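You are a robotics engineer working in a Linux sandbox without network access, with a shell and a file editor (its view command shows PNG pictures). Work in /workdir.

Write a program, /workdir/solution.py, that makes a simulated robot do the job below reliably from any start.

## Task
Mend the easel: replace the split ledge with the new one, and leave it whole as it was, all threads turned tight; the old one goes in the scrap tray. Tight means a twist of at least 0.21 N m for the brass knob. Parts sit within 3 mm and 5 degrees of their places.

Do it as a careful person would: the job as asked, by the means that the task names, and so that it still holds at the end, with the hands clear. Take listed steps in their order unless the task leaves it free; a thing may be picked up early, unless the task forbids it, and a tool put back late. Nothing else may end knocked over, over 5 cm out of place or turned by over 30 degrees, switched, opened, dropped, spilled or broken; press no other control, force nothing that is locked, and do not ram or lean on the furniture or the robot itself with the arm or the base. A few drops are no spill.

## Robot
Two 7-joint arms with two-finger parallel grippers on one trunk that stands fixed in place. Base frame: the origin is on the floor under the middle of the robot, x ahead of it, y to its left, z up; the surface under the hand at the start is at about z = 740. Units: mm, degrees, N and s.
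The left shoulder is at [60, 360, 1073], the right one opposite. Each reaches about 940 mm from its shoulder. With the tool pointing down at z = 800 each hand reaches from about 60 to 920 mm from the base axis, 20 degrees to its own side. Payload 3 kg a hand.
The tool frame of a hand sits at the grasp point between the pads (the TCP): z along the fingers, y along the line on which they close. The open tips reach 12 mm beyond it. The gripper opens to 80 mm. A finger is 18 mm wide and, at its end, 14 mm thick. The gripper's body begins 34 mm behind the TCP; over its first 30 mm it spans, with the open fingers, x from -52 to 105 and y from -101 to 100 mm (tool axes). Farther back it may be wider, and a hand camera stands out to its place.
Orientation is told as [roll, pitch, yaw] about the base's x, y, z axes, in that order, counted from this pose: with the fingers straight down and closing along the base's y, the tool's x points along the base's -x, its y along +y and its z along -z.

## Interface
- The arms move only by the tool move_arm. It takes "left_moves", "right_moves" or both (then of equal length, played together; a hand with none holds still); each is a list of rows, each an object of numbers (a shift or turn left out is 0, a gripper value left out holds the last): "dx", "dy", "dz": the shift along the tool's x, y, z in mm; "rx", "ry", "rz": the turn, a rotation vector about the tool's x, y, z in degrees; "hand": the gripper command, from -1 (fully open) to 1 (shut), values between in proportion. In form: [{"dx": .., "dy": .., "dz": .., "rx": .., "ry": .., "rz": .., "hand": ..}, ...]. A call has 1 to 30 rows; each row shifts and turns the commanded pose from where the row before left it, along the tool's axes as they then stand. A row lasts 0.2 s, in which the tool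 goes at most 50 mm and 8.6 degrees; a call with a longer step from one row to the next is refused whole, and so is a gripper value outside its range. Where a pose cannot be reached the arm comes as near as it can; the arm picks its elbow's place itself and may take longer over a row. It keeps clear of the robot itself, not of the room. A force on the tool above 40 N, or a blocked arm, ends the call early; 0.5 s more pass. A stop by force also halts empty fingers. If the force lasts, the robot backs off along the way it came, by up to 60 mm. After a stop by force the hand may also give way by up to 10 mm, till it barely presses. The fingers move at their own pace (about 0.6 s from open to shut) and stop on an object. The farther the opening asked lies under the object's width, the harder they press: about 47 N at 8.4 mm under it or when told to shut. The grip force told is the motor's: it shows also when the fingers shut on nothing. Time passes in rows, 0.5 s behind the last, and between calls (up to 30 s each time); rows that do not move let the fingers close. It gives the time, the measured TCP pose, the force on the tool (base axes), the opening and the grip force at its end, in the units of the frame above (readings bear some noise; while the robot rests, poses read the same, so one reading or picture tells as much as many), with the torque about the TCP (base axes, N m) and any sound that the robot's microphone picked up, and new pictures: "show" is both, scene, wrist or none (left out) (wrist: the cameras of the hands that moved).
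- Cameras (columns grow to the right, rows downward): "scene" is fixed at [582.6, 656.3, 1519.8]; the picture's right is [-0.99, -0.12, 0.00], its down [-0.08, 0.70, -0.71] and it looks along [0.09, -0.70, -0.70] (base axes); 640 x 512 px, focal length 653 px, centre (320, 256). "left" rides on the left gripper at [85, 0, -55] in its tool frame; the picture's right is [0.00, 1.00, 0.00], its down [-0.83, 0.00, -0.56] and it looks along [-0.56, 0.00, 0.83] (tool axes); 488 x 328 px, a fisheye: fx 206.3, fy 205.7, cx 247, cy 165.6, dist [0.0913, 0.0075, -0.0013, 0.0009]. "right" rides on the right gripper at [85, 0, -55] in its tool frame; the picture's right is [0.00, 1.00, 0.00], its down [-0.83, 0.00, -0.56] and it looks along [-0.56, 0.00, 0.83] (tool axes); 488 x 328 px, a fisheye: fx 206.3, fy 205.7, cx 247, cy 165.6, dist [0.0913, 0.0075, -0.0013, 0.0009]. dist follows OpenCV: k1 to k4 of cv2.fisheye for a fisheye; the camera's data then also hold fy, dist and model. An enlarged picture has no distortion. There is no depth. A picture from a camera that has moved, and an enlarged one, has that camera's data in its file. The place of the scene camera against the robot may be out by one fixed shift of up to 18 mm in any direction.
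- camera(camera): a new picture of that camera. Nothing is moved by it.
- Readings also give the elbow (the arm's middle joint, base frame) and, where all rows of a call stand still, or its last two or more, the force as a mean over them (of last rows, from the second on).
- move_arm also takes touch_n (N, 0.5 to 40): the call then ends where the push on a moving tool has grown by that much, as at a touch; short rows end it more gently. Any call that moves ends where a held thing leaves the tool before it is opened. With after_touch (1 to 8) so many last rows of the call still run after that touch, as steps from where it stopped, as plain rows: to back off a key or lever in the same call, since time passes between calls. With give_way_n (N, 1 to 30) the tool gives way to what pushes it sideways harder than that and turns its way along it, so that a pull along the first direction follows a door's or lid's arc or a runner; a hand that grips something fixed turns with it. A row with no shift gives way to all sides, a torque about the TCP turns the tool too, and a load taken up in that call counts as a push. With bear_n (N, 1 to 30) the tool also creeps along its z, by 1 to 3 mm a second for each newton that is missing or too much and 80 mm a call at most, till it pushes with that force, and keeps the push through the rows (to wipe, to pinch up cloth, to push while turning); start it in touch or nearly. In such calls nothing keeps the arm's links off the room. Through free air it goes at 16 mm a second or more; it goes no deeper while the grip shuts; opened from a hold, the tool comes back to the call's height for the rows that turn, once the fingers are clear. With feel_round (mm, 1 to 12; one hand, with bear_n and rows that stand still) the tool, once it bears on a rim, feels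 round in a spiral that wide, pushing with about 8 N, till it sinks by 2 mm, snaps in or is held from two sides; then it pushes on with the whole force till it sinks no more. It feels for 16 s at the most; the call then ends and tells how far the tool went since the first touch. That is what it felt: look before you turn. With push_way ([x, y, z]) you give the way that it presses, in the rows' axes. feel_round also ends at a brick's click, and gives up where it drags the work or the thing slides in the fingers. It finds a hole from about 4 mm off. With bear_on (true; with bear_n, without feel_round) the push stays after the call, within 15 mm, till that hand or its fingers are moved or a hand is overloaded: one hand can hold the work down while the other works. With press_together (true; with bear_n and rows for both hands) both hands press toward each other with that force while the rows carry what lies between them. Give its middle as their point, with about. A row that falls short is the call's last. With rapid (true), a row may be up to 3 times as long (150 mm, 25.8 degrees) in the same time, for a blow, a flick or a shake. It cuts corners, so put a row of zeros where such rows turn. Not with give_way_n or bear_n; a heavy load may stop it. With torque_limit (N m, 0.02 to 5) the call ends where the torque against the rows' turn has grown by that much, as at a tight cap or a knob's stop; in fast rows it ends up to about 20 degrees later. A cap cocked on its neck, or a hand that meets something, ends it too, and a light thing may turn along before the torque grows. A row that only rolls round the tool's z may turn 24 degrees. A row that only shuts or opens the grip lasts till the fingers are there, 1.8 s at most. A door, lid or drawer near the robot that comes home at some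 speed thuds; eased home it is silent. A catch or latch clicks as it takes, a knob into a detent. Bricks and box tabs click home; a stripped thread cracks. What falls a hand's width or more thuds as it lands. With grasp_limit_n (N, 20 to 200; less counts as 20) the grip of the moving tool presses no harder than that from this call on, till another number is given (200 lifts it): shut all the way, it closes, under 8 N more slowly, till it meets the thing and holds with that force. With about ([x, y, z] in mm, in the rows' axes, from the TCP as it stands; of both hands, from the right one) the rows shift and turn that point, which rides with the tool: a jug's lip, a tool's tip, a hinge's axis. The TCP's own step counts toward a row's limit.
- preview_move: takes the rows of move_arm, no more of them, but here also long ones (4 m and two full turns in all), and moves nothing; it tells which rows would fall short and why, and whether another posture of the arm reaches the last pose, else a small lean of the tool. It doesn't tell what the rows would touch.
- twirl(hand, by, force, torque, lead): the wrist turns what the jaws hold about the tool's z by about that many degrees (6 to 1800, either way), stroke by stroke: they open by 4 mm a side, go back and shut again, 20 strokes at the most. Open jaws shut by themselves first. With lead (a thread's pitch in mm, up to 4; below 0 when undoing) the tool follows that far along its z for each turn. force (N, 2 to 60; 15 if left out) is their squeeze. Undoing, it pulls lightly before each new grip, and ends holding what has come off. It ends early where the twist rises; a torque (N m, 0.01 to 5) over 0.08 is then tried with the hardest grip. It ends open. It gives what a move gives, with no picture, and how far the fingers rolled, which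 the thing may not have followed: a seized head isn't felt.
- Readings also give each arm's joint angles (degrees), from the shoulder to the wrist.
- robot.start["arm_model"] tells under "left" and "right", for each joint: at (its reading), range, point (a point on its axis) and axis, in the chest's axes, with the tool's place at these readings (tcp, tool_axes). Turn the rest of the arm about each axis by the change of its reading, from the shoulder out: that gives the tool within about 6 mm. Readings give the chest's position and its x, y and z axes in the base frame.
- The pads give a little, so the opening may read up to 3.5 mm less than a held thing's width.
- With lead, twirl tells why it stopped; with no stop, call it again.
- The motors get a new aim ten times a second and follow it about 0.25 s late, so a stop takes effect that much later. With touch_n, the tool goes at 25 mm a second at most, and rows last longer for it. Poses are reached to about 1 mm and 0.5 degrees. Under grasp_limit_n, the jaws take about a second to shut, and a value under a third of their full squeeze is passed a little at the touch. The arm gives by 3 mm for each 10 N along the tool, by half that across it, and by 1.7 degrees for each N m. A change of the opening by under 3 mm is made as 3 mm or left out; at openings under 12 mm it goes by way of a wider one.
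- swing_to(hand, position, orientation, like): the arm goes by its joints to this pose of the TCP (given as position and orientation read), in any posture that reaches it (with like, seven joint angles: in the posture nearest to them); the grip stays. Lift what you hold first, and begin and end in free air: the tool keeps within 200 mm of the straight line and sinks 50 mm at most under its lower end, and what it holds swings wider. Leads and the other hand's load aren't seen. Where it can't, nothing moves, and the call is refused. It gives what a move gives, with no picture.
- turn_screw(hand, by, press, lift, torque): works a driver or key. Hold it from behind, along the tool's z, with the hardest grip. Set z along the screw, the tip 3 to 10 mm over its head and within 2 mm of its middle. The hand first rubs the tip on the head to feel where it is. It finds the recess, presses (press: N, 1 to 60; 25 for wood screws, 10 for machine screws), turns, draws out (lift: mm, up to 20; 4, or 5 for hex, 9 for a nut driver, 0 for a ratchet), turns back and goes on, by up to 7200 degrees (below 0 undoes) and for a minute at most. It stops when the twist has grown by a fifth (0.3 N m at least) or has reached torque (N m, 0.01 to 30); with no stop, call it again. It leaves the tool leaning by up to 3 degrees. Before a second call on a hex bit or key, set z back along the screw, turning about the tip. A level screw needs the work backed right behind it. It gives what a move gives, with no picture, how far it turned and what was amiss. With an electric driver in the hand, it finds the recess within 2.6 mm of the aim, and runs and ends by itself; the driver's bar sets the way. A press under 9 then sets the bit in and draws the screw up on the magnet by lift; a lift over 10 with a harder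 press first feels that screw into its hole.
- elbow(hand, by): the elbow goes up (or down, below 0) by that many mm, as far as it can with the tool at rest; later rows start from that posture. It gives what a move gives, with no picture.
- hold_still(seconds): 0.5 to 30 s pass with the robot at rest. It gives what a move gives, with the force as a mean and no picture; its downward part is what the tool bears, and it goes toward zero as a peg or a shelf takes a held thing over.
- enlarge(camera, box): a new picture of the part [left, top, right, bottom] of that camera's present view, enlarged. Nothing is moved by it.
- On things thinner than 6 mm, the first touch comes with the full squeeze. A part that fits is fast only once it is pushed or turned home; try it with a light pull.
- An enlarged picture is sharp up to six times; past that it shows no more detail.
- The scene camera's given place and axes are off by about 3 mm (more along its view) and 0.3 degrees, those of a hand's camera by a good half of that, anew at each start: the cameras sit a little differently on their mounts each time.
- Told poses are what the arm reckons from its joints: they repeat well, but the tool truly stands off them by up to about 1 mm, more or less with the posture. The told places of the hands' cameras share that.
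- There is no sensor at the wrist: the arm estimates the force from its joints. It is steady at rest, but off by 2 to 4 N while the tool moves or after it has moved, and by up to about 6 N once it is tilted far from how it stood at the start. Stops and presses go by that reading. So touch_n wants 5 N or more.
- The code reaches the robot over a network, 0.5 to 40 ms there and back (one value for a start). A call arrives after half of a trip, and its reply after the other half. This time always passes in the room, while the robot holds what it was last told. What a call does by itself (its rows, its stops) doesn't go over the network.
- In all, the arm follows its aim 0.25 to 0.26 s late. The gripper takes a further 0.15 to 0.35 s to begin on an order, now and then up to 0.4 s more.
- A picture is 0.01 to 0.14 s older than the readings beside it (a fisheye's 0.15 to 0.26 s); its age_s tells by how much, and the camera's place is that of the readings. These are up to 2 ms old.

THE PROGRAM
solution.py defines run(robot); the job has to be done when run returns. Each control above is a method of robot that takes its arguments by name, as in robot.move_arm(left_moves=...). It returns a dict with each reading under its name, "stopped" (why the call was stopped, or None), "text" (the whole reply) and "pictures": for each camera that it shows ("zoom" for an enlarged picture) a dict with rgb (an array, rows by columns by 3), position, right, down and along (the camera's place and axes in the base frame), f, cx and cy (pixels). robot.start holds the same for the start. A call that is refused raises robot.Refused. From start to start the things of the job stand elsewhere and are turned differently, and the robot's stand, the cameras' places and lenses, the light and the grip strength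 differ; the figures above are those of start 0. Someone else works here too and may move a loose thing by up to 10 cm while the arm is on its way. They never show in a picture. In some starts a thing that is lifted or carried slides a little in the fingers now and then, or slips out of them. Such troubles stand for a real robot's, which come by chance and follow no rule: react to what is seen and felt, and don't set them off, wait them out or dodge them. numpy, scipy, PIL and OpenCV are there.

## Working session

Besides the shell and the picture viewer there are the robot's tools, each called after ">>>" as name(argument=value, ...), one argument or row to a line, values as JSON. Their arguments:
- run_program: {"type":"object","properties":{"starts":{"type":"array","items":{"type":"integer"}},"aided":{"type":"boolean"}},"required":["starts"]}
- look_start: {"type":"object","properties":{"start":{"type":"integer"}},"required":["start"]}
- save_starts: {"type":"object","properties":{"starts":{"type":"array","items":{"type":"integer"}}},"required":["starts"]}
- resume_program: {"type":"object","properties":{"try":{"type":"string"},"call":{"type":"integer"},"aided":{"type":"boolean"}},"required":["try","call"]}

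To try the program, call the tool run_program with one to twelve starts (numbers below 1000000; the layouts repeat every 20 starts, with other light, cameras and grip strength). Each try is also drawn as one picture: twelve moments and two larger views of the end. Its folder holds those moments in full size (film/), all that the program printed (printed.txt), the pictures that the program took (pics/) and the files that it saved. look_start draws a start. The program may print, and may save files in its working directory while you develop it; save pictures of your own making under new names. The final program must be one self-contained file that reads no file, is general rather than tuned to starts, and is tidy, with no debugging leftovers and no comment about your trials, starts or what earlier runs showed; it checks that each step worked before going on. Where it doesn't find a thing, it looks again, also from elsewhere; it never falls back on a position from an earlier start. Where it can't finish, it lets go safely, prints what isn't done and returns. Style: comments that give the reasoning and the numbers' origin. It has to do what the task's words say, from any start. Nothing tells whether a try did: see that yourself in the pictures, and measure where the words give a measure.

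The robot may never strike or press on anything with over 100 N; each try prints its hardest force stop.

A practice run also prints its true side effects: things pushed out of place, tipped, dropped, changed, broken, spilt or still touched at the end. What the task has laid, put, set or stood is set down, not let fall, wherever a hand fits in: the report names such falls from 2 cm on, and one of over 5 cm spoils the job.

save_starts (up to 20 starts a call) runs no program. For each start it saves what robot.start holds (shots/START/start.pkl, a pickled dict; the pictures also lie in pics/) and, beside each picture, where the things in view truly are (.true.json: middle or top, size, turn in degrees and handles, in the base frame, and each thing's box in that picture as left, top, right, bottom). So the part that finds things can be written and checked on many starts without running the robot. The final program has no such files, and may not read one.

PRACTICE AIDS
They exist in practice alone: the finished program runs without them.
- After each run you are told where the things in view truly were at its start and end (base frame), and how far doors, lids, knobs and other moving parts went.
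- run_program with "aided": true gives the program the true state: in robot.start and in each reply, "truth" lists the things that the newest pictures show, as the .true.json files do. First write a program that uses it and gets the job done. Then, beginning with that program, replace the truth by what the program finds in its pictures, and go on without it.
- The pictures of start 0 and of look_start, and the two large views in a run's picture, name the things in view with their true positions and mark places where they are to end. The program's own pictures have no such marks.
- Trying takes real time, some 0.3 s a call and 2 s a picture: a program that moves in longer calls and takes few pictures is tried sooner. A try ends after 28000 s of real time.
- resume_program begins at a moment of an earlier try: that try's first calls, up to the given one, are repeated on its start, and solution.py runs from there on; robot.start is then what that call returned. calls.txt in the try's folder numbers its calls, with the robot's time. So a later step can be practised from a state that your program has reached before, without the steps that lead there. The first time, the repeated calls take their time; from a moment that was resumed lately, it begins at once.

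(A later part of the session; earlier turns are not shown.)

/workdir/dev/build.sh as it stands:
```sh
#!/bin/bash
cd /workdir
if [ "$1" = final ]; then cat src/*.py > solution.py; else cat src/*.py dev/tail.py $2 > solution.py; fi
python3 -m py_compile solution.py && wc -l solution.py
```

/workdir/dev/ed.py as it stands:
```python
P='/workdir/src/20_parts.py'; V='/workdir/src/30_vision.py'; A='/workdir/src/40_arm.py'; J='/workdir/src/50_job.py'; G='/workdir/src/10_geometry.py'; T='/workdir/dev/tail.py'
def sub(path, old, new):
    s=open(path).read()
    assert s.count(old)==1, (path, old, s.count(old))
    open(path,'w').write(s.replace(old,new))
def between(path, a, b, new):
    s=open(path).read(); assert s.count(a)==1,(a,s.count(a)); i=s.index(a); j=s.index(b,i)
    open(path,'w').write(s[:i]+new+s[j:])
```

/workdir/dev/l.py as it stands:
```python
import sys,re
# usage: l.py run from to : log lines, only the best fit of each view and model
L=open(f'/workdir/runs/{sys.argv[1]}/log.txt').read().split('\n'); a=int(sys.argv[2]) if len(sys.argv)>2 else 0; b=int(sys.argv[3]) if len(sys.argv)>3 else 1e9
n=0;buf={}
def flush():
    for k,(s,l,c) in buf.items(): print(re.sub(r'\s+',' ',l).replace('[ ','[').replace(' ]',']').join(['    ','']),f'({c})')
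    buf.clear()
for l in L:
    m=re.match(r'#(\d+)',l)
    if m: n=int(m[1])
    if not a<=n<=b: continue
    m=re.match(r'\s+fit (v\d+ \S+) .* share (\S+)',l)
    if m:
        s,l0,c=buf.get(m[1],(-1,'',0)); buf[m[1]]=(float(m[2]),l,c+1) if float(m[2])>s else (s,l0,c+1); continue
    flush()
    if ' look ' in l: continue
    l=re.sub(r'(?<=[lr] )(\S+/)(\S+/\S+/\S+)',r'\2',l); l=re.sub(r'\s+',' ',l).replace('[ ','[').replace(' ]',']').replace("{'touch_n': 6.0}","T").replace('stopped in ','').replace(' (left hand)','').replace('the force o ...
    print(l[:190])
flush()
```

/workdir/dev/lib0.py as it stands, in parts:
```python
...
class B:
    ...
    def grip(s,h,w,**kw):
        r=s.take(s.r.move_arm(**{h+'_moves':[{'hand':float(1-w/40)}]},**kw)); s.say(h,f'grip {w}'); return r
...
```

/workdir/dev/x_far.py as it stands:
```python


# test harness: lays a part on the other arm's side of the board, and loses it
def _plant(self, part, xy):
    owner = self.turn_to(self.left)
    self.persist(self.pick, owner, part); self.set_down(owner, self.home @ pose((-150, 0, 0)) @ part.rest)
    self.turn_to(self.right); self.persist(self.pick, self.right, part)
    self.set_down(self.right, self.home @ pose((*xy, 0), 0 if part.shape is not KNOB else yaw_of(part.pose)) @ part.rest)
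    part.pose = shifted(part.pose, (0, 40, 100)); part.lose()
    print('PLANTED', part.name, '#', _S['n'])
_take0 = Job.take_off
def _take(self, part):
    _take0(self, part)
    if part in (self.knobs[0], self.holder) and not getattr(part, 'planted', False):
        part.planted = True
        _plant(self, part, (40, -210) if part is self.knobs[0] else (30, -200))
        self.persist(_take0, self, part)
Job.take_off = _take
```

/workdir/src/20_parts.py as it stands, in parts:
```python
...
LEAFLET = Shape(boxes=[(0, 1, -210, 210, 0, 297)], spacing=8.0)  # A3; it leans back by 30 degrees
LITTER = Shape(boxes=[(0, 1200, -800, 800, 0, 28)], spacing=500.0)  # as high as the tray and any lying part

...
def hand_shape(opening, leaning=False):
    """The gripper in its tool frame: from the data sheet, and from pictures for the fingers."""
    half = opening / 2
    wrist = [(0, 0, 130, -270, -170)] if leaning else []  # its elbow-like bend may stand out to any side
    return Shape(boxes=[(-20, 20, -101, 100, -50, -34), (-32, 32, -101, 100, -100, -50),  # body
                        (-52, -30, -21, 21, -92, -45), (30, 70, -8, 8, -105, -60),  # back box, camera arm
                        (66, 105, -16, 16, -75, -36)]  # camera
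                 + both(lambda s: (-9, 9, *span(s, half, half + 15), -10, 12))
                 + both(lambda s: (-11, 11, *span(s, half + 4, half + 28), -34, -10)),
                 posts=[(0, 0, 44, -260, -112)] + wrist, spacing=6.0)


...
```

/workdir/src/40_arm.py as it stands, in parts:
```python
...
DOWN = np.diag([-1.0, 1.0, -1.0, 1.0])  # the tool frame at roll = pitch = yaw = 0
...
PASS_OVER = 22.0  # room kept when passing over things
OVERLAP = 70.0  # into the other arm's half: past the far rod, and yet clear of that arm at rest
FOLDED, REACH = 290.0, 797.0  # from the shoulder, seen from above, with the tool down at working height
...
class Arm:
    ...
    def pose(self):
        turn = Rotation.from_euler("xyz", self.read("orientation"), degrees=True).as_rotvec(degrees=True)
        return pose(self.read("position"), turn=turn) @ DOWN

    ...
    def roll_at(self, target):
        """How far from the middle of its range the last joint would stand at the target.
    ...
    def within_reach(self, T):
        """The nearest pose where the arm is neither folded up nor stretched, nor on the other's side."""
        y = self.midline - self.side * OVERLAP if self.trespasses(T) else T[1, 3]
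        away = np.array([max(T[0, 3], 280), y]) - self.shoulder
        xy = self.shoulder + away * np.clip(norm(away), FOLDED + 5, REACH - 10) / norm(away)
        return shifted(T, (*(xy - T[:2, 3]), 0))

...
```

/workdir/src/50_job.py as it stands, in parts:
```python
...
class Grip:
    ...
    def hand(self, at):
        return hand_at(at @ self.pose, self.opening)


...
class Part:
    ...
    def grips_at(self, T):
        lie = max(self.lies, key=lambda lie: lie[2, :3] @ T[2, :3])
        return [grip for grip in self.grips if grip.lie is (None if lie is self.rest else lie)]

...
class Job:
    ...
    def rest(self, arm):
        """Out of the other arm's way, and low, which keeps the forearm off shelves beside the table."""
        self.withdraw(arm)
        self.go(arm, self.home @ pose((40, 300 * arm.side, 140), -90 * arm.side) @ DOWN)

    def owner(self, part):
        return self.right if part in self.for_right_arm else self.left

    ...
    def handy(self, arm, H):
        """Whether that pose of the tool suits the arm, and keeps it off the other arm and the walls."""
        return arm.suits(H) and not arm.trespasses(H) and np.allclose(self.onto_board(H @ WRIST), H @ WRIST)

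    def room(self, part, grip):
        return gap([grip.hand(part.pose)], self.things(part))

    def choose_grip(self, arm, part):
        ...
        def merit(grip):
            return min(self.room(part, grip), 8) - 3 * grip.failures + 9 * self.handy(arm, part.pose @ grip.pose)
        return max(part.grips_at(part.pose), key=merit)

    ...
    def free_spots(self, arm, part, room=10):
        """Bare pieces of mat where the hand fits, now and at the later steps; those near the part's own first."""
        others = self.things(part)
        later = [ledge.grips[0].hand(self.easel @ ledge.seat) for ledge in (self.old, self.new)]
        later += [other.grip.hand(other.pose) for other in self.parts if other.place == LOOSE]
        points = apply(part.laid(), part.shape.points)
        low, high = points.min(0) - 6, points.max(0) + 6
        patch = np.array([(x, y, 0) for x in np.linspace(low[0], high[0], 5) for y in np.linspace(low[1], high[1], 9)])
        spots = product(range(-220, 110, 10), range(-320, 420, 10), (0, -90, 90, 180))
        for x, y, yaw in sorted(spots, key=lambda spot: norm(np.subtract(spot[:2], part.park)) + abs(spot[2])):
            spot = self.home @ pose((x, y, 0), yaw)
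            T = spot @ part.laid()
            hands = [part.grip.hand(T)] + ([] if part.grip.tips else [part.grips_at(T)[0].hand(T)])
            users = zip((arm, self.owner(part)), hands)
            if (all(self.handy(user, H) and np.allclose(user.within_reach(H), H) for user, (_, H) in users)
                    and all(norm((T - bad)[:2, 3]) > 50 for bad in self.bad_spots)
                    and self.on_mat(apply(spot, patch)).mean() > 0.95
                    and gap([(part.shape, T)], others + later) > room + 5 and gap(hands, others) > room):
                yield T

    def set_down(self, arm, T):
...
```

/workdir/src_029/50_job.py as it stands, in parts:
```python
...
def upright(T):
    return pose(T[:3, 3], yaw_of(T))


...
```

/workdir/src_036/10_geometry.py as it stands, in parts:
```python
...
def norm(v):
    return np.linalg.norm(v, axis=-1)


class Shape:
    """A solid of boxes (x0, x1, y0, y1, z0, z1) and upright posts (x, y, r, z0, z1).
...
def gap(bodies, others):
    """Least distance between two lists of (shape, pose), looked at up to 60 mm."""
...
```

```bash
cd /workdir && for r in 040_start10 040_start9; do echo == $r; python3 dev/l.py $r 0 2000 | grep -B5 -A1 "STOP.*blocked" | grep "^#\|^==" | cut -c1-165; done;  python3 dev/l.py 040_start10 500 2000 | grep -v "fit\|ends" | cut -c1-150 | tail -42 | head -34
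```

```text
== 040_start10
#227 410s r set_down/feel_to/move T [653.1 46.1 776.5] [0. 0.1 179.8] F[0.8 0. -0.4] Tz 0.03 w27.0 g40.9 q7 -136 el[333. -226. 1193.] 
#228 411s r set_down/feel_to/move T [657.4 48.3 778.3] [-0.3 0.7 -179.8] F[-0.8 -1. -1.4] Tz -0.19 w27.0 g41.0 q7 -136 el[333.1 -224.9 1190.] STOP row 7 (right hand)
== 040_start9
#224 406s r set_down/feel_to/move T [601.7 105. 776.2] [0.3 0.1 -179.8] F[-0.2 0.2 -2.3] Tz -0.11 w26.8 g36.2 q7 -116 el[357. -257. 1160.9] 
#225 408s r set_down/feel_to/move T [605. 108.8 777.7] [-1. 0.8 -179.9] F[1. -0.6 -1.5] Tz -0.12 w26.8 g36.0 q7 -116 el[357. -257.1 1159.9] STOP row 8 (right hand): 
#444 772s r pick/clasp/set_fingers [363.2 36.1 769.8] [-10.7 -0.2 -89.8] F[0. 1.5 -2.4] Tz 0.05 w47.3 g35.8 q7 -180 el[365. -379.1 1187.2] 
#445 774s r withdraw/rise/move [362.9 36.2 877.2] [-10.7 -0.2 -89.8] F[-0.3 -0.1 -1.5] Tz -0.14 w47.3 g35.9 q7 -183 el[339. -407.9 1235.9] 
#446 776s r go/travel/move [362.6 36. 984.] [-10.7 -0.2 -89.8] F[0.8 -1. -2.6] Tz -0.22 w47.3 g36.0 q7 -186 el[312. -426.8 1269.1] 
#447 778s r go/travel/move [444.4 -54.1 985.8] [-10. -0.1 -89.] F[-0.3 0.3 -2.7] Tz 0.0 w47.3 g36.2 q7 -201 el[280.9 -479.1 1282.9] STOP row 6 (right hand): the arm 
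== take_off canvas holder
#505 990s l go/travel/move [609.2 -26.4 975.6] [-0.1 0.1 0.] F[0.7 -1.7 -0.6] Tz -0.02 w66.3 g0.0 q7 43 
#506 993s l go/travel/move [601.7 -86. 1048.9] [0.2 0.2 -90.] F[0.6 -0.7 -0.6] Tz -0.06 w66.3 g0.1 q7 -39 
#508 1012s l go/travel/move [593.8 -85.3 976.9] [-0.3 0.1 -89.9] F[0.2 -0.5 0.5] Tz 0.05 w66.3 g0.0 q7 -36 
#510 1015s l go/travel/move [593.6 -85.3 974.9] [-0.1 -0.3 0.] F[0.1 -0.5 -0.8] Tz 0.03 w66.3 g0.0 q7 48 
 confirm canvas holder guess [34.89 -195.64 10.61] [1.81 6.46 1.92] -> [33.72 -198.94 2.88] [0.29 9.11 1.77] share 0.81 borne True
#512 1032s l go/travel/move [595.6 -85.4 976.3] [-0.1 -0.1 -89.4] F[-0.1 -0.7 -0.5] Tz -0.04 w66.3 g0.0 q7 -36 
== park left
#514 1036s l go/travel/move [612.9 286.2 977.7] [-0.1 0.2 -89.9] F[-0.1 -0.8 0.6] Tz -0.12 w66.3 g0.1 q7 -77 
#515 1037s l go/travel/move [614.2 286.4 889.] [0. -0.2 -90.] F[-0.6 -0.3 0.2] Tz 0.02 w66.3 g0.2 q7 -70 
#516 1043s r go/travel/move [595.1 -210.8 844.1] [0.2 0.2 -89.5] F[0. 0.1 -1.5] Tz 0.0 w66.3 g0.0 q7 87 el[225.8 -234. 1324.] 
#518 1044s r reach_round/open/set_fingers [595.2 -210.7 844.2] [0.2 0.2 -89.4] F[0. 0.4 -1.4] Tz 0.0 w66.3 g0.1 q7 87 el[225.8 -234. 1324.] 
#519 1045s r go/travel/move [594.4 -214.1 818.] [-9.2 -0.5 -89.4] F[2.4 -3.4 -1.] Tz -0.23 w66.3 g0.2 q7 87 el[251.1 -225. 1301.1] 
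#520 1047s r reach_round/feel_to/move T [595. -212.6 779.6] [-8.9 0.2 -89.9] F[-0.5 -2.1 -1.2] Tz 0.04 w66.3 g0.1 q7 84 el[268. -218. 1281.1] 
#521 1049s r reach_round/feel_to/move T [594.6 -213.7 771.5] [-8.7 -0.3 -89.4] F[2.3 -1.7 -0.7] Tz -0.08 w66.3 g0.1 q7 84 el[271. -215. 1276.1] 
#523 1050s r pick/reach_round/move T [594.3 -213.6 770.2] [-9.4 0. -89.4] F[3. -1.8 -0.8] Tz -0.08 w66.3 g0.0 q7 84 el[273. -216. 1274.9] 
#524 1052s r pick/clasp/set_fingers [594.3 -213.5 770.3] [-9.4 0. -89.4] F[3.3 -1.6 -0.9] Tz -0.11 w47.1 g40.9 q7 84 el[273. -216. 1274.9] 
#525 1053s r withdraw/rise/move [593.7 -213. 819.3] [-9.4 0. -89.4] F[1.6 -1.5 -2.7] Tz -0.18 w47.1 g40.5 q7 87 el[250.8 -228. 1302.9] 
== park right
#526 1064s r go/travel/move [588.2 -207.2 820.5] [-8.9 -0.1 -79.6] F[0.7 -0.7 -2.6] Tz -0.33 w47.1 g41.2 q7 80 el[247. -229. 1306.9] 
#527 1066s r go/travel/move [587.4 -208.1 981.8] [-8.9 -0.1 -79.7] F[2.8 -2.5 -1.5] Tz -0.2 w47.1 g40.8 q7 89 el[184.1 -285. 1366.1] 
#528 1071s r go/travel/move [492.7 -113.9 981.7] [-0.4 -0.1 90.] F[2.3 -1.7 -2.] Tz -0.16 w47.1 g40.4 q7 -60 el[124.9 -327.8 1390.8] 
#529 1072s r go/travel/move [493.3 -114. 964.5] [0.1 0.1 90.] F[1.5 -0.8 -1.8] Tz -0.14 w47.1 g40.9 q7 -60 el[132. -318.1 1388.9] 
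#531 1074s r go/travel/move [493. 54.6 964.4] [0. -0.2 90.3] F[0.1 -1. -2.1] Tz -0.19 w47.1 g40.6 q7 -52 el[160.1 -227.9 1354.] 
#533 1075s r go/travel/move [493. 54.5 964.5] [-0.1 -0.2 89.8] F[0.9 -1.2 -3.] Tz -0.21 w47.1 g40.7 q7 -51 el[160.1 -227.9 1354.] 
!! park GiveUp('there is no room to lay down the canvas holder')
!! take_off GiveUp('there is no room to lay down the canvas holder')
== park right
#535 1106s r go/travel/move [494. -113.8 965.2] [0.3 0.1 89.9] F[-0.5 -0.9 -0.5] Tz -0.02 w47.1 g40.6 q7 -60 el[133. -318.1 1389.1] 
#537 1108s r go/travel/move [492.6 54.7 964.2] [-0.1 0.2 90.2] F[0.4 -1.1 -2.9] Tz -0.27 w47.1 g40.7 q7 -51 el[159.1 -225.9 1353.9] 
#539 1109s r go/travel/move [493.1 54. 964.3] [0.1 -0.3 90.1] F[0.4 -1.5 -2.5] Tz -0.22 w47.1 g41.3 q7 -52 el[160.1 -227.1 1354.1] 
!! park GiveUp('there is no room to lay down the canvas holder')
#541 1131s r go/travel/move [493.3 54.4 987.] [0.1 -0.3 90.2] F[2.2 -0.5 -2.1] Tz -0.26 w47.1 g40.8 q7 -51 el[156. -234.9 1358.9] 
#542 1136s r go/travel/move [593.8 -214.3 987.8] [-8.7 -0.3 -89.7] F[0.6 -1.8 -2.3] Tz -0.34 w47.1 g40.5 q7 94 el[181. -268.1 1362.1] 
#543 1138s r go/travel/move [593.4 -212.8 820.2] [-9.1 0.1 -89.6] F[0.2 -1. -0.8] Tz -0.07 w47.1 g40.3 q7 82 el[243.2 -205.9 1295.] 
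```

```bash
cd /workdir/dev && cat > e25.py <<'EOF'
from ed import *
sub(P, """LITTER = Shape(""", """BEND = Shape(posts=[(0, 0, 130, -270, -170)], spacing=6.0)  # of the wrist, in the tool frame; it may stand to any side
LITTER = Shape(""")
sub(P, """    wrist = [(0, 0, 130, -270, -170)] if leaning else []  # its elbow-like bend may stand out to any side
""", "")
sub(P, """posts=[(0, 0, 44, -260, -112)] + wrist, spacing=6.0)""", """posts=[(0, 0, 44, -260, -112), *(BEND.posts if leaning else [])], spacing=6.0)""")
sub(J, """            return min(self.room(part, grip), 8) - 3 * grip.failures + 9 * self.handy(arm, part.pose @ grip.pose)
""", """            H = part.pose @ grip.pose
            strain = 0 if arm is self.owner(part) else abs(arm.roll_at(H)) / 45  # their order suits the owner's wrist
            return min(self.room(part, grip), 8) - 3 * grip.failures + 9 * self.handy(arm, H) - strain
""")
between(J, """            hands = [part.grip.hand(T)] + (""", """                    and all(norm((T - bad)""", """            hands = [part.grip.hand(T)]
            if arm is self.owner(part) and not part.grip.tips:
                hands.append(part.grips_at(T)[0].hand(T))
            if (all(self.handy(arm, H) and np.allclose(arm.within_reach(H), H) for _, H in hands)
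""")
sub(J, """                    and gap([(part.shape, T)], others + later) > room + 5 and gap(hands, others) > room):
""", """                    and gap([(part.shape, T)], others + later) > room + 5 and gap(hands, others) > room
                    and gap([(BEND, upright(hands[0][1]) @ DOWN)], others) > 25):  # for the forearm behind it
""")
EOF
python3 e25.py && awk 'length>120' ../src/*.py; cd ..; dev/build.sh dev dev/x_far.py; grep -n "def free_spots" -A24 src/50_job.py
```

```text
1834 solution.py
721:    def free_spots(self, arm, part, room=10):
722-        """Bare pieces of mat where the hand fits, now and at the later steps; those near the part's own first."""
723-        others = self.things(part)
724-        later = [ledge.grips[0].hand(self.easel @ ledge.seat) for ledge in (self.old, self.new)]
725-        later += [other.grip.hand(other.pose) for other in self.parts if other.place == LOOSE]
726-        points = apply(part.laid(), part.shape.points)
727-        low, high = points.min(0) - 6, points.max(0) + 6
728-        patch = np.array([(x, y, 0) for x in np.linspace(low[0], high[0], 5) for y in np.linspace(low[1], high[1], 9)])
729-        spots = product(range(-220, 110, 10), range(-320, 420, 10), (0, -90, 90, 180))
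730-        for x, y, yaw in sorted(spots, key=lambda spot: norm(np.subtract(spot[:2], part.park)) + abs(spot[2])):
731-            spot = self.home @ pose((x, y, 0), yaw)
732-            T = spot @ part.laid()
733-            hands = [part.grip.hand(T)]
734-            if arm is self.owner(part) and not part.grip.tips:
735-                hands.append(part.grips_at(T)[0].hand(T))
736-            if (all(self.handy(arm, H) and np.allclose(arm.within_reach(H), H) for _, H in hands)
737-                    and all(norm((T - bad)[:2, 3]) > 50 for bad in self.bad_spots)
738-                    and self.on_mat(apply(spot, patch)).mean() > 0.95
739-                    and gap([(part.shape, T)], others + later) > room + 5 and gap(hands, others) > room
740-                    and gap([(BEND, upright(hands[0][1]) @ DOWN)], others) > 25):  # for the forearm behind it
741-                yield T
742-
743-    def set_down(self, arm, T):
744-        """Lowers the held part till it is felt to rest at T, and lets go."""
745-        part = arm.load
```

```bash
cd /workdir/dev && cat > e26.py <<'EOF'
from ed import *
sub(J, """            hands = [part.grip.hand(T)]
""", """            hands, wrist = [part.grip.hand(T)], (BEND, pose((T @ part.grip.pose)[:3, 3]) @ DOWN)
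""")
sub(J, """gap([(BEND, upright(hands[0][1]) @ DOWN)], others) > 25):  # for the forearm behind it""", """gap([wrist], others) > 25):  # the forearm rises only slowly from it""")
EOF
python3 e26.py && awk 'length>120' ../src/*.py; cd ..; dev/build.sh dev dev/x_far.py
```

```text
1834 solution.py
```

>>> run_program(
  starts=[10,9],
  aided=true,
)

```text
start 10: the program ran to its end; ended at 2233 s after 1156 calls; force stops 0; side effects: none; picture: runs/041_start10/film.png
truly, at the start (base frame, mm): new ledge middle [674.0, 201.0, 760.0], turned -80.0 degrees; little canvas middle [553.0, -15.0, 844.0], turned -90.0 degrees; canvas holder middle [561.0, -15.0, 892.0], turned -90.0 degrees; crown bar middle [572.0, -15.0, 927.0], turned -90.0 degrees; brass knob middle [572.0, 40.0, 945.0], turned -90.0 degrees; brass knob middle [572.0, -70.0, 945.0], turned -90.0 degrees; split ledge middle [561.0, -15.0, 796.0], turned -90.0 degrees; easel scrap top [467.0, -250.0, 753.0], turned -90.0 degrees; scrap tray middle [467.0, -250.0, 763.0], turned -90.0 degrees; easel foot middle [567.0, -15.0, 845.0], turned -90.0 degrees; repair job board middle [527.0, -15.0, 744.0], turned -90.0 degrees
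truly, at the end (base frame, mm): new ledge middle [563.0, -11.0, 796.0], turned -96.0 degrees; little canvas middle [556.0, -9.0, 844.0], turned -96.0 degrees; canvas holder middle [563.0, -11.0, 892.0], turned -96.0 degrees; crown bar middle [573.0, -13.0, 927.0], turned -96.0 degrees; brass knob middle [579.0, 42.0, 945.0], turned -9.0 degrees; brass knob middle [568.0, -67.0, 945.0], turned 137.0 degrees; split ledge middle [472.0, -248.0, 764.0], turned -90.0 degrees; easel scrap top [468.0, -248.0, 753.0], turned -90.0 degrees; scrap tray middle [468.0, -248.0, 763.0], turned -90.0 degrees; easel foot middle [568.0, -12.0, 845.0], turned -96.0 degrees; shirt tray middle [822.0, 505.0, 785.0], turned -90.0 degrees; yellow shirt middle [824.0, 509.0, 776.0], its own corners (two of the hem, then the upper outer ends) [[719.0, 494.0, 746.0], [807.0, 469.0, 746.0], [893.0, 448.0, 752.0], [753.0, 565.0, 745.0]], the middle of its top edge [925.0, 560.0, 752.0], 21% lying open; repair job board middle [528.0, -13.0, 744.0], turned -90.0 degrees; leaflet middle [880.0, -55.0, 873.0], turned -97.0 degrees
rec new ledge 1 0.71 loo [101, 217, 11] [-0.0, -0.0, 1.0] #33
PLANTED left knob # 192
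rec left knob 2 0.87 loo [39, -209, 12] [0.0, 0.0, 1.0] #207
Trying again: the left knob lay on the other arm's side.
PLANTED canvas holder # 452
rec canvas holder 8 0.54 los [17, -160, 108] [-0.2, -0.0, 1.0] #501
Trying again: the left arm fell short of its aim.
rec canvas holder 7 0.84 loo [17, -198, 9] [-0.2, 0.0, 1.0] #542
Trying again: the canvas holder lay on the other arm's side.
twist -0.04(24) 0.17(24) 0.26(8) 0.39(8)
twist -0.13(24) 0.12(24) 0.35(8) 0.37(8)
The easel is mended, and the split ledge lies in the scrap tray.
real 2875 cpu 597 calls 1156 offs [inf, inf, 0.1, 1.3, 0.6, 0.7]

start 9: the program ran to its end; ended at 1997 s after 1114 calls; force stops 0; side effects: none; picture: runs/041_start9/film.png
truly, at the start (base frame, mm): new ledge middle [623.0, 250.0, 760.0], turned -45.0 degrees; little canvas middle [503.0, 35.0, 844.0], turned -90.0 degrees; canvas holder middle [511.0, 35.0, 892.0], turned -90.0 degrees; crown bar middle [522.0, 35.0, 927.0], turned -90.0 degrees; brass knob middle [522.0, 90.0, 945.0], turned -90.0 degrees; brass knob middle [522.0, -20.0, 945.0], turned -90.0 degrees; split ledge middle [511.0, 35.0, 796.0], turned -90.0 degrees; easel scrap top [417.0, -200.0, 753.0], turned -90.0 degrees; scrap tray middle [417.0, -200.0, 763.0], turned -90.0 degrees; easel foot middle [517.0, 35.0, 845.0], turned -90.0 degrees; repair job board middle [477.0, 35.0, 744.0], turned -90.0 degrees
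truly, at the end (base frame, mm): new ledge middle [510.0, 40.0, 796.0], turned -91.0 degrees; little canvas middle [502.0, 41.0, 844.0], turned -91.0 degrees; canvas holder middle [510.0, 40.0, 892.0], turned -91.0 degrees; crown bar middle [521.0, 38.0, 927.0], turned -92.0 degrees; brass knob middle [521.0, 94.0, 945.0], turned -45.0 degrees; brass knob middle [519.0, -16.0, 945.0], turned 140.0 degrees; split ledge middle [420.0, -199.0, 764.0], turned -90.0 degrees; easel scrap top [417.0, -199.0, 753.0], turned -90.0 degrees; scrap tray middle [417.0, -199.0, 763.0], turned -90.0 degrees; shirt tray middle [772.0, 555.0, 785.0], turned -90.0 degrees; yellow shirt middle [774.0, 559.0, 776.0], its own corners (two of the hem, then the upper outer ends) [[669.0, 544.0, 746.0], [758.0, 519.0, 746.0], [843.0, 498.0, 752.0], [703.0, 615.0, 745.0]], the middle of its top edge [875.0, 609.0, 752.0], 21% lying open; easel foot middle [515.0, 39.0, 845.0], turned -91.0 degrees; repair job board middle [477.0, 36.0, 744.0], turned -90.0 degrees; leaflet middle [857.0, -35.0, 873.0], turned -104.0 degrees
rec new ledge 1 0.64 loo [100, 215, 11] [0.0, 0.0, 1.0] #32
PLANTED left knob # 189
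rec left knob 2 0.88 loo [34, -210, 11] [0.0, 0.0, 1.0] #204
Trying again: the left knob lay on the other arm's side.
PLANTED canvas holder # 445
rec canvas holder 7 0.8 loo [17, -202, 6] [-0.2, 0.0, 1.0] #492
Trying again: the canvas holder lay on the other arm's side.
twist 0.13(24) 0.23(24) 0.31(8)
twist 0.11(24) -0.15(24) 0.09(24) 0.36(8) 0.37(8)
The easel is mended, and the split ledge lies in the scrap tray.
real 2403 cpu 397 calls 1114 offs [inf, 0.6, 1.9, 0.4, 0.3]
```

```bash
cd /workdir && python3 dev/l.py 041_start10 480 510 | grep -v "fit\|ends" | cut -c1-420 | tail -18
```

```text
#496 1061s l go/travel/move [523.8 -85.8 976.2] [0.3 0. -89.9] F[1.2 -1. 0.5] Tz 0.06 w66.3 g0.1 q7 -36 
#498 1064s l go/travel/move [524. -86. 975.] [-0.1 0.4 -10.7] F[1.1 -1. -0.6] Tz 0.02 w66.3 g0.0 q7 39 
#499 1065s l go/travel/move [523.4 -85.4 923.1] [0.1 -0.1 -0.1] F[0.5 0.1 -0.9] Tz 0.11 w66.3 g0.0 q7 51 
 confirm canvas holder guess [-49.69 -226.5 12.58] [122.5 -0.74 -131.67] -> [-48.21 -225.31 13.37] [123.73 -2.97 -128.61] share 0.00 borne True
#501 1081s l go/travel/move [523.7 -85.2 955.5] [0. -0.1 -0.1] F[0.7 0.1 -0.3] Tz 0.04 w66.3 g0.1 q7 50 
!! recover Setback('the left arm fell short of its aim')
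['left_joint angles: [27.1, 24.3, 18.6, 104.3, -9.6, 52.9, 49.8]', 'left hand out of reach, approached as far as the arm can: row 2 (row 2: the arm would meet the other arm; short by 20.0 mm
!! take_off Setback('the left arm fell short of its aim')
['left_joint angles: [27.1, 24.3, 18.6, 104.3, -9.6, 52.9, 49.8]', 'left hand out of reach, approached as far as the arm can: row 2 (row 2: the arm would meet the other arm; short by 20.0 mm
== take_off canvas holder
== recover left canvas holder
== check_seat left canvas holder
#502 1084s l go/travel/move [545.3 -14.6 1014.4] [0.1 0.3 -89.8] F[-0.1 -1.6 -1.8] Tz 0.02 w66.3 g0.0 q7 -46 
#504 1089s l go/travel/move [605.4 -13.7 1014.7] [0.1 -0.1 -89.7] F[-0.3 -0.6 0.5] Tz -0.03 w66.3 g0.0 q7 -47 
 off inf
#506 1093s l go/travel/move [545.3 -14.6 1014.5] [0.2 -0.2 -90.2] F[1. -0.8 -0.6] Tz 0.02 w66.3 g0.2 q7 -46 
#508 1122s l go/travel/move [529.5 -1.2 929.] [-0.1 0.4 -89.7] F[-0.7 -1.6 -0.4] Tz 0.12 w66.3 g0.0 q7 -43 
#510 1123s l go/travel/move [529.3 -1.6 976.] [-0.4 0.1 -89.7] F[0.4 0.1 -1.1] Tz -0.11 w66.3 g0.0 q7 -46 
```

```bash
cd /workdir/dev && cat > e27.py <<'EOF'
from ed import *
sub(A, "OVERLAP = 70.0 ", "OVERLAP = 60.0 ")
sub(J, "pose((40, 300 * arm.side, 140)", "pose((40, 320 * arm.side, 140)")
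EOF
python3 e27.py; cd ..; dev/build.sh dev
```

```text
1816 solution.py
```

>>> run_program(
  starts=[108,114,117,119,14,24,15,13],
)

```text
start 108: the program ran to its end; ended at 1654 s after 960 calls; force stops 0; side effects: none; picture: runs/042_start108/film.png
truly, at the start (base frame, mm): new ledge middle [703.0, 201.0, 760.0], turned -170.0 degrees; little canvas middle [653.0, 35.0, 844.0], turned -90.0 degrees; canvas holder middle [661.0, 35.0, 892.0], turned -90.0 degrees; crown bar middle [672.0, 35.0, 927.0], turned -90.0 degrees; brass knob middle [672.0, 90.0, 945.0], turned -90.0 degrees; brass knob middle [672.0, -20.0, 945.0], turned -90.0 degrees; split ledge middle [661.0, 35.0, 796.0], turned -90.0 degrees; easel scrap top [567.0, -200.0, 753.0], turned -90.0 degrees; scrap tray middle [567.0, -200.0, 763.0], turned -90.0 degrees
truly, at the end (base frame, mm): new ledge middle [659.0, 36.0, 796.0], turned -94.0 degrees; little canvas middle [651.0, 37.0, 844.0], turned -94.0 degrees; canvas holder middle [659.0, 36.0, 892.0], turned -94.0 degrees; crown bar middle [669.0, 34.0, 927.0], turned -94.0 degrees; brass knob middle [672.0, 89.0, 945.0], turned -74.0 degrees; brass knob middle [665.0, -21.0, 945.0], turned 84.0 degrees; split ledge middle [571.0, -201.0, 764.0], turned -90.0 degrees; easel scrap top [567.0, -198.0, 753.0], turned -90.0 degrees; scrap tray middle [567.0, -198.0, 763.0], turned -90.0 degrees; yellow shirt middle [924.0, 559.0, 776.0], its own corners (two of the hem, then the upper outer ends) [[819.0, 544.0, 746.0], [908.0, 519.0, 746.0], [993.0, 498.0, 752.0], [853.0, 615.0, 745.0]], the middle of its top edge [1025.0, 609.0, 752.0], 21% lying open; shirt tray middle [922.0, 555.0, 785.0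], turned -90.0 degrees; easel foot middle [664.0, 34.0, 845.0], turned -94.0 degrees; leaflet middle [945.0, 100.0, 873.0], turned -90.0 degrees; repair job board middle [627.0, 37.0, 744.0], turned -90.0 degrees
rec new ledge 1 0.73 loo [30, 166, 11] [-0.0, -0.0, 1.0] #34
Trying again: the new ledge slipped out of the fingers.
rec new ledge 7 0.68 loo [23, 154, 13] [-0.0, -0.0, 1.0] #418
Trying again: the canvas slipped out of the fingers.
rec canvas 1 0.84 loo [-164, 25, 46] [0.0, -0.0, 1.0] #463
twist 0.02(24) 0.10(24) 0.33(8) 0.31(8)
twist
Trying again: something was in the way to the right knob.
rec right knob 1 0.96 loo [-118, 372, 12] [0.0, 0.0, 1.0] #761
twist -0.02(24) 0.18(24) 0.34(8) 0.30(8)
The easel is mended, and the split ledge lies in the scrap tray.
real 2455 cpu 276 calls 960 offs [inf, 0.4, 1.5, 1.2, 0.6]

start 114: the program ran to its end; ended at 1308 s after 787 calls; force stops 0; side effects: none; picture: runs/042_start114/film.png
truly, at the start (base frame, mm): new ledge middle [646.0, 102.0, 759.0], turned 74.0 degrees; little canvas middle [502.0, 35.0, 844.0], turned -90.0 degrees; canvas holder middle [511.0, 35.0, 892.0], turned -90.0 degrees; crown bar middle [522.0, 35.0, 927.0], turned -90.0 degrees; brass knob middle [522.0, 90.0, 945.0], turned -90.0 degrees; brass knob middle [522.0, -20.0, 945.0], turned -90.0 degrees; split ledge middle [511.0, 35.0, 796.0], turned -90.0 degrees; easel scrap top [417.0, -200.0, 753.0], turned -90.0 degrees
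truly, at the end (base frame, mm): new ledge middle [511.0, 36.0, 796.0], turned -93.0 degrees; little canvas middle [503.0, 36.0, 844.0], turned -94.0 degrees; canvas holder middle [511.0, 36.0, 892.0], turned -93.0 degrees; crown bar middle [522.0, 35.0, 927.0], turned -93.0 degrees; brass knob middle [524.0, 91.0, 945.0], turned 129.0 degrees; brass knob middle [518.0, -19.0, 945.0], turned -41.0 degrees; split ledge middle [423.0, -201.0, 764.0], turned -90.0 degrees; easel scrap top [418.0, -200.0, 753.0], turned -90.0 degrees; scrap tray middle [418.0, -200.0, 763.0], turned -90.0 degrees; yellow shirt middle [774.0, 559.0, 776.0], its own corners (two of the hem, then the upper outer ends) [[668.0, 544.0, 746.0], [757.0, 519.0, 746.0], [843.0, 498.0, 752.0], [703.0, 615.0, 745.0]], the middle of its top edge [875.0, 610.0, 752.0], 21% lying open; shirt tray middle [772.0, 555.0, 785.0], turned -90.0 degrees; easel foot middle [516.0, 36.0, 845.0], turned -93.0 degrees; repair job board middle [478.0, 35.0, 744.0], turned -90.0 degrees; leaflet middle [840.0, -46.0, 873.0], turned -97.0 degrees
rec new ledge 4 0.54 loo [123, 67, 11] [0.2, 0.1, 1.0] #59
twist 0.22(22) 0.35(8)
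twist 0.21(9) 0.25(11)
The easel is mended, and the split ledge lies in the scrap tray.
real 1958 cpu 137 calls 787 offs [0.5, 1.2, 1.3, 0.3]

start 117: the program ran to its end; ended at 1471 s after 914 calls; force stops 0; side effects: none; picture: runs/042_start117/film.png
truly, at the start (base frame, mm): new ledge middle [612.0, 240.0, 760.0], turned 62.0 degrees; little canvas middle [602.0, 35.0, 844.0], turned -90.0 degrees; canvas holder middle [611.0, 35.0, 892.0], turned -90.0 degrees; crown bar middle [622.0, 35.0, 927.0], turned -90.0 degrees; brass knob middle [622.0, 90.0, 945.0], turned -90.0 degrees; brass knob middle [622.0, -20.0, 945.0], turned -90.0 degrees; split ledge middle [611.0, 35.0, 796.0], turned -90.0 degrees; easel scrap top [517.0, -200.0, 753.0], turned -90.0 degrees; scrap tray middle [517.0, -200.0, 763.0], turned -90.0 degrees; easel foot middle [617.0, 35.0, 845.0], turned -90.0 degrees; leaflet middle [916.0, -1.0, 873.0], turned -75.0 degrees; repair job board middle [577.0, 35.0, 744.0], turned -90.0 degrees
truly, at the end (base frame, mm): new ledge middle [605.0, 40.0, 796.0], turned -95.0 degrees; little canvas middle [597.0, 42.0, 844.0], turned -95.0 degrees; canvas holder middle [605.0, 40.0, 892.0], turned -95.0 degrees; crown bar middle [615.0, 38.0, 927.0], turned -95.0 degrees; brass knob middle [620.0, 93.0, 945.0], turned 117.0 degrees; brass knob middle [610.0, -16.0, 945.0], turned -46.0 degrees; split ledge middle [520.0, -200.0, 764.0], turned -90.0 degrees; easel scrap top [517.0, -198.0, 753.0], turned -90.0 degrees; scrap tray middle [517.0, -198.0, 763.0], turned -90.0 degrees; yellow shirt middle [874.0, 559.0, 776.0], its own corners (two of the hem, then the upper outer ends) [[768.0, 544.0,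 746.0], [857.0, 519.0, 746.0], [943.0, 498.0, 752.0], [803.0, 615.0, 745.0]], the middle of its top edge [975.0, 610.0, 752.0], 21% lying open; shirt tray middle [872.0, 555.0, 785.0], turned -90.0 degrees; easel foot middle [610.0, 39.0, 845.0], turned -95.0 degrees; repair job board middle [577.0, 37.0, 744.0], turned -90.0 degrees; leaflet middle [916.0, -1.0, 873.0], turned -75.0 degrees
rec new ledge 1 0.63 loo [-10, 205, 12] [-0.0, 0.0, 1.0] #33
Trying again: the split ledge slipped out of the fingers.
rec split ledge 0 0 on  [-11, 1, 202] [-0.0, -0.0, 1.0] #336
Trying again: the new ledge stopped +134 mm from the height of its seat.
Trying again: the new ledge sat badly in the fingers.
twist 0.02(24) 0.13(24) 0.21(9) 0.23(8)
twist 0.18(24) 0.26(8)
Trying again: the right knob was no longer where it had been seen.
twist 0.30(8)
The easel is mended, and the split ledge lies in the scrap tray.
real 2227 cpu 134 calls 914 offs [1.0, 0.3, 1.4, 0.8, 0.5]

start 119: the program ran to its end; ended at 1717 s after 1004 calls; force stops 0; side effects: none; picture: runs/042_start119/film.png
truly, at the start (base frame, mm): new ledge middle [579.0, 216.0, 760.0], turned -30.0 degrees; little canvas middle [603.0, 35.0, 844.0], turned -90.0 degrees; canvas holder middle [611.0, 35.0, 892.0], turned -90.0 degrees; crown bar middle [622.0, 35.0, 927.0], turned -90.0 degrees; brass knob middle [622.0, 90.0, 945.0], turned -90.0 degrees; brass knob middle [622.0, -20.0, 945.0], turned -90.0 degrees; split ledge middle [611.0, 35.0, 796.0], turned -90.0 degrees; easel scrap top [517.0, -200.0, 753.0], turned -90.0 degrees; scrap tray middle [517.0, -200.0, 763.0], turned -90.0 degrees; easel foot middle [617.0, 35.0, 845.0], turned -90.0 degrees; repair job board middle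 [577.0, 35.0, 744.0], turned -90.0 degrees
truly, at the end (base frame, mm): new ledge middle [617.0, 42.0, 796.0], turned -89.0 degrees; little canvas middle [609.0, 43.0, 844.0], turned -89.0 degrees; canvas holder middle [617.0, 42.0, 892.0], turned -89.0 degrees; crown bar middle [627.0, 41.0, 927.0], turned -89.0 degrees; brass knob middle [627.0, 96.0, 945.0], turned -50.0 degrees; brass knob middle [628.0, -14.0, 945.0], turned -94.0 degrees; split ledge middle [524.0, -197.0, 764.0], turned -90.0 degrees; easel scrap top [517.0, -198.0, 753.0], turned -90.0 degrees; scrap tray middle [517.0, -198.0, 763.0], turned -90.0 degrees; yellow shirt middle [874.0, 559.0, 776.0], its own corners (two of the hem, then the upper outer ends) [[769.0, 544.0, 746.0], [858.0, 519.0, 746.0], [943.0, 498.0, 752.0], [803.0, 615.0, 745.0]], the middle of its top edge [975.0, 609.0, 752.0], 21% lying open; shirt tray middle [872.0, 555.0, 785.0], turned -90.0 degrees; easel foot middle [623.0, 41.0, 845.0], turned -89.0 degrees; leaflet middle [920.0, -53.0, 873.0], turned -103.0 degrees; repair job board middle [577.0, 37.0, 744.0], turned -90.0 degrees
rec new ledge 4 0.54 loo [-43, 182, 12] [0.0, -0.0, 1.0] #54
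Trying again: the right knob slipped out of the fingers.
rec right knob 2 0.86 loo [-102, 141, 13] [0.0, 0.0, -1.0] #284
Trying again: the hand had no room at the right knob.
rec right knob 1 0.76 loo [-66, 335, 12] [0.0, 0.9, 0.5] #343
rec right knob 1 0.93 loo [-89, 380, 12] [-0.0, -0.0, 1.0] #381
Trying again: the new ledge slipped out of the fingers.
rec new ledge 1 0.63 loo [-156, 234, 10] [0.0, 0.0, 1.0] #512
twist 0.02(24) 0.21(24) 0.30(8) 0.26(8)
twist -0.02(24) 0.22(24) 0.33(8)
The easel is mended, and the split ledge lies in the scrap tray.
real 2585 cpu 231 calls 1004 offs [0.3, 0.3, 0.1, 0.4]

start 14: the program ran to its end; ended at 577 s after 315 calls; force stops 0; side effects: none; picture: runs/042_start14/film.png
truly, at the start (base frame, mm): new ledge middle [646.0, 102.0, 759.0], turned 74.0 degrees; little canvas middle [502.0, 35.0, 844.0], turned -90.0 degrees; canvas holder middle [511.0, 35.0, 892.0], turned -90.0 degrees; crown bar middle [522.0, 35.0, 927.0], turned -90.0 degrees; brass knob middle [522.0, 90.0, 945.0], turned -90.0 degrees; brass knob middle [522.0, -20.0, 945.0], turned -90.0 degrees; split ledge middle [511.0, 35.0, 796.0], turned -90.0 degrees; easel scrap top [417.0, -200.0, 753.0], turned -90.0 degrees; leaflet middle [840.0, -46.0, 873.0], turned -97.0 degrees
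truly, at the end (base frame, mm): new ledge middle [646.0, 102.0, 759.0], turned 74.0 degrees; little canvas middle [505.0, 34.0, 844.0], turned -90.0 degrees; canvas holder middle [513.0, 34.0, 892.0], turned -90.0 degrees; crown bar middle [524.0, 34.0, 927.0], turned -90.0 degrees; brass knob middle [582.0, 363.0, 761.0], turned 137.0 degrees; brass knob middle [444.0, 383.0, 761.0], turned -55.0 degrees; split ledge middle [513.0, 34.0, 796.0], turned -90.0 degrees; easel scrap top [417.0, -200.0, 753.0], turned -90.0 degrees; scrap tray middle [417.0, -200.0, 763.0], turned -90.0 degrees; easel foot middle [519.0, 34.0, 845.0], turned -90.0 degrees; shirt tray middle [772.0, 555.0, 785.0], turned -90.0 degrees; yellow shirt middle [774.0, 559.0, 776.0], its own corners (two of the hem, then the upper outer ends) [[668.0, 544.0, 746.0], [757.0, 519.0, 746.0], [843.0, 498.0, 752.0], [703.0, 615.0, 745.0]], the middle of its top edge [875.0, 610.0, 752.0], 21% lying open; repair job board middle [477.0, 35.0, 744.0], turned -90.0 degrees; leaflet middle [840.0, -46.0, 873.0], turned -97.0 degrees
rec new ledge 1 0.67 loo [124, 67, 11] [0.2, 0.1, 1.0] #34
Trying again: the right knob slipped out of the fingers.
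rec right knob 1 0.95 loo [2, 0, 196] [0.0, 0.0, -1.0] #253
Trying again: the hand had no room at the right knob.
Trying again: the hand had no room at the right knob.
Trying again: the hand had no room at the right knob.
Trying again: the hand had no room at the right knob.
rec right knob 1 0.77 loo [-81, 341, 13] [0.0, 0.9, 0.5] #287
Stopped, as the right knob slipped out of the fingers. Not done: take off the right knob; take off the crown bar; take off the canvas holder; take off the canvas; lay the split ledge in the scrap tray; put on the new ledge; put on the canvas; put on the canvas holder; put on the crown bar; screw the left knob tight; screw the right knob tight; take the hand clear.
real 913 cpu 81 calls 315 offs [inf]

start 24: the program ran to its end; ended at 1438 s after 888 calls; force stops 0; side effects: none; picture: runs/042_start24/film.png
truly, at the start (base frame, mm): new ledge middle [721.0, 179.0, 760.0], turned 136.0 degrees; little canvas middle [703.0, -15.0, 844.0], turned -90.0 degrees; canvas holder middle [711.0, -15.0, 892.0], turned -90.0 degrees; crown bar middle [722.0, -15.0, 927.0], turned -90.0 degrees; brass knob middle [722.0, 40.0, 945.0], turned -90.0 degrees; brass knob middle [722.0, -70.0, 945.0], turned -90.0 degrees; split ledge middle [711.0, -15.0, 796.0], turned -90.0 degrees; easel scrap top [617.0, -250.0, 753.0], turned -90.0 degrees; scrap tray middle [617.0, -250.0, 763.0], turned -90.0 degrees
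truly, at the end (base frame, mm): new ledge middle [721.0, -11.0, 796.0], turned -95.0 degrees; little canvas middle [713.0, -12.0, 844.0], turned -95.0 degrees; canvas holder middle [721.0, -11.0, 892.0], turned -95.0 degrees; crown bar middle [731.0, -12.0, 927.0], turned -95.0 degrees; brass knob middle [737.0, 43.0, 945.0], turned -61.0 degrees; brass knob middle [727.0, -66.0, 945.0], turned -30.0 degrees; split ledge middle [621.0, -251.0, 764.0], turned -90.0 degrees; easel scrap top [617.0, -251.0, 753.0], turned -90.0 degrees; scrap tray middle [617.0, -251.0, 763.0], turned -90.0 degrees; yellow shirt middle [974.0, 509.0, 776.0], its own corners (two of the hem, then the upper outer ends) [[869.0, 494.0, 746.0], [957.0, 470.0, 746.0], [1043.0, 448.0, 752.0], [903.0, 566.0, 745.0]], the middle of its top edge [1075.0, 560.0, 752.0], 21% lying open; shirt tray middle [972.0, 505.0, 785.0], turned -90.0 degrees; easel foot middle [727.0, -11.0, 845.0], turned -95.0 degrees; leaflet middle [1043.0, 94.0, 873.0], turned -99.0 degrees; repair job board middle [677.0, -16.0, 744.0], turned -90.0 degrees
rec new ledge 1 0.68 loo [-2, 194, 11] [0.0, -0.0, 1.0] #35
Trying again: the canvas slipped out of the fingers.
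rec canvas 1 0.75 loo [-100, 6, 43] [-0.0, 0.0, 1.0] #333
twist 0.26(24) 0.32(8)
twist 0.03(24) 0.18(24) 0.28(8) 0.25(8)
The easel is mended, and the split ledge lies in the scrap tray.
real 2133 cpu 146 calls 888 offs [0.1, 1.9, 0.6, 1.2]

start 15: the program ran to its end; ended at 811 s after 441 calls; force stops 0; side effects: none; picture: runs/042_start15/film.png
truly, at the start (base frame, mm): new ledge middle [588.0, 208.0, 760.0], turned -39.0 degrees; little canvas middle [553.0, 35.0, 844.0], turned -90.0 degrees; canvas holder middle [561.0, 35.0, 892.0], turned -90.0 degrees; crown bar middle [572.0, 35.0, 927.0], turned -90.0 degrees; brass knob middle [572.0, 90.0, 945.0], turned -90.0 degrees; brass knob middle [572.0, -20.0, 945.0], turned -90.0 degrees; split ledge middle [561.0, 35.0, 796.0], turned -90.0 degrees; easel scrap top [467.0, -200.0, 753.0], turned -90.0 degrees
truly, at the end (base frame, mm): new ledge middle [562.0, 34.0, 796.0], turned -89.0 degrees; little canvas middle [554.0, 35.0, 844.0], turned -89.0 degrees; canvas holder middle [485.0, 60.0, 756.0], turned -89.0 degrees; crown bar middle [412.0, 195.0, 755.0], turned -90.0 degrees; brass knob middle [581.0, 415.0, 761.0], turned 167.0 degrees; brass knob middle [502.0, 416.0, 761.0], turned -7.0 degrees; split ledge middle [473.0, -200.0, 764.0], turned -90.0 degrees; easel scrap top [467.0, -200.0, 753.0], turned -90.0 degrees; easel foot middle [567.0, 34.0, 845.0], turned -89.0 degrees; repair job board middle [527.0, 34.0, 744.0], turned -90.0 degrees; scrap tray middle [467.0, -200.0, 763.0], turned -90.0 degrees; leaflet middle [910.0, 68.0, 873.0], turned -89.0 degrees
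rec new ledge 1 0.61 loo [16, 174, 12] [0.0, 0.0, 1.0] #34
Trying again: the canvas holder slipped out of the fingers.
rec canvas holder 1 0.74 loo [-87, 29, 7] [-0.1, -0.0, 1.0] #427
Trying again: the hand had no room at the canvas holder.
Trying again: the hand had no room at the canvas holder.
Trying again: the hand had no room at the canvas holder.
Trying again: the hand had no room at the canvas holder.
Stopped, as the hand had no room at the canvas holder. Not done: put on the canvas holder; put on the crown bar; screw the left knob tight; screw the right knob tight; take the hand clear.
real 1283 cpu 151 calls 441 offs [0.1, 0.4, inf]

start 13: the program ran to its end; ended at 1431 s after 912 calls; force stops 0; side effects: none; picture: runs/042_start13/film.png
truly, at the start (base frame, mm): new ledge middle [701.0, 208.0, 760.0], turned 38.0 degrees; little canvas middle [653.0, -15.0, 844.0], turned -90.0 degrees; canvas holder middle [661.0, -15.0, 892.0], turned -90.0 degrees; crown bar middle [672.0, -15.0, 927.0], turned -90.0 degrees; brass knob middle [672.0, 40.0, 945.0], turned -90.0 degrees; brass knob middle [672.0, -70.0, 945.0], turned -90.0 degrees; split ledge middle [661.0, -15.0, 796.0], turned -90.0 degrees; easel scrap top [567.0, -250.0, 753.0], turned -90.0 degrees; scrap tray middle [567.0, -250.0, 763.0], turned -90.0 degrees
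truly, at the end (base frame, mm): new ledge middle [663.0, -13.0, 796.0], turned -91.0 degrees; little canvas middle [655.0, -13.0, 844.0], turned -91.0 degrees; canvas holder middle [663.0, -13.0, 892.0], turned -91.0 degrees; crown bar middle [673.0, -14.0, 927.0], turned -92.0 degrees; brass knob middle [674.0, 42.0, 945.0], turned -61.0 degrees; brass knob middle [672.0, -68.0, 945.0], turned 137.0 degrees; split ledge middle [572.0, -251.0, 764.0], turned -90.0 degrees; easel scrap top [567.0, -251.0, 753.0], turned -90.0 degrees; scrap tray middle [567.0, -251.0, 763.0], turned -90.0 degrees; yellow shirt middle [924.0, 509.0, 776.0], its own corners (two of the hem, then the upper outer ends) [[819.0, 494.0, 746.0], [907.0, 469.0, 746.0], [993.0, 448.0, 752.0], [853.0, 566.0, 745.0]], the middle of its top edge [1025.0, 560.0, 752.0], 21% lying open; shirt tray middle [922.0, 505.0, 785.0], turned -90.0 degrees; easel foot middle [668.0, -13.0, 845.0], turned -91.0 degrees; leaflet middle [974.0, -104.0, 873.0], turned -98.0 degrees; repair job board middle [627.0, -16.0, 744.0], turned -90.0 degrees
rec new ledge 1 0.66 loo [29, 222, 12] [-0.0, -0.0, 1.0] #33
Trying again: the new ledge sat badly in the fingers.
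twist 0.02(24) -0.02(24) 0.11(24) 0.32(8) 0.29(8)
twist -0.01(24) 0.16(24) 0.28(8) 0.29(8)
The easel is mended, and the split ledge lies in the scrap tray.
real 2170 cpu 131 calls 912 offs [0.8, 0.7, 0.1, 0.1]
```

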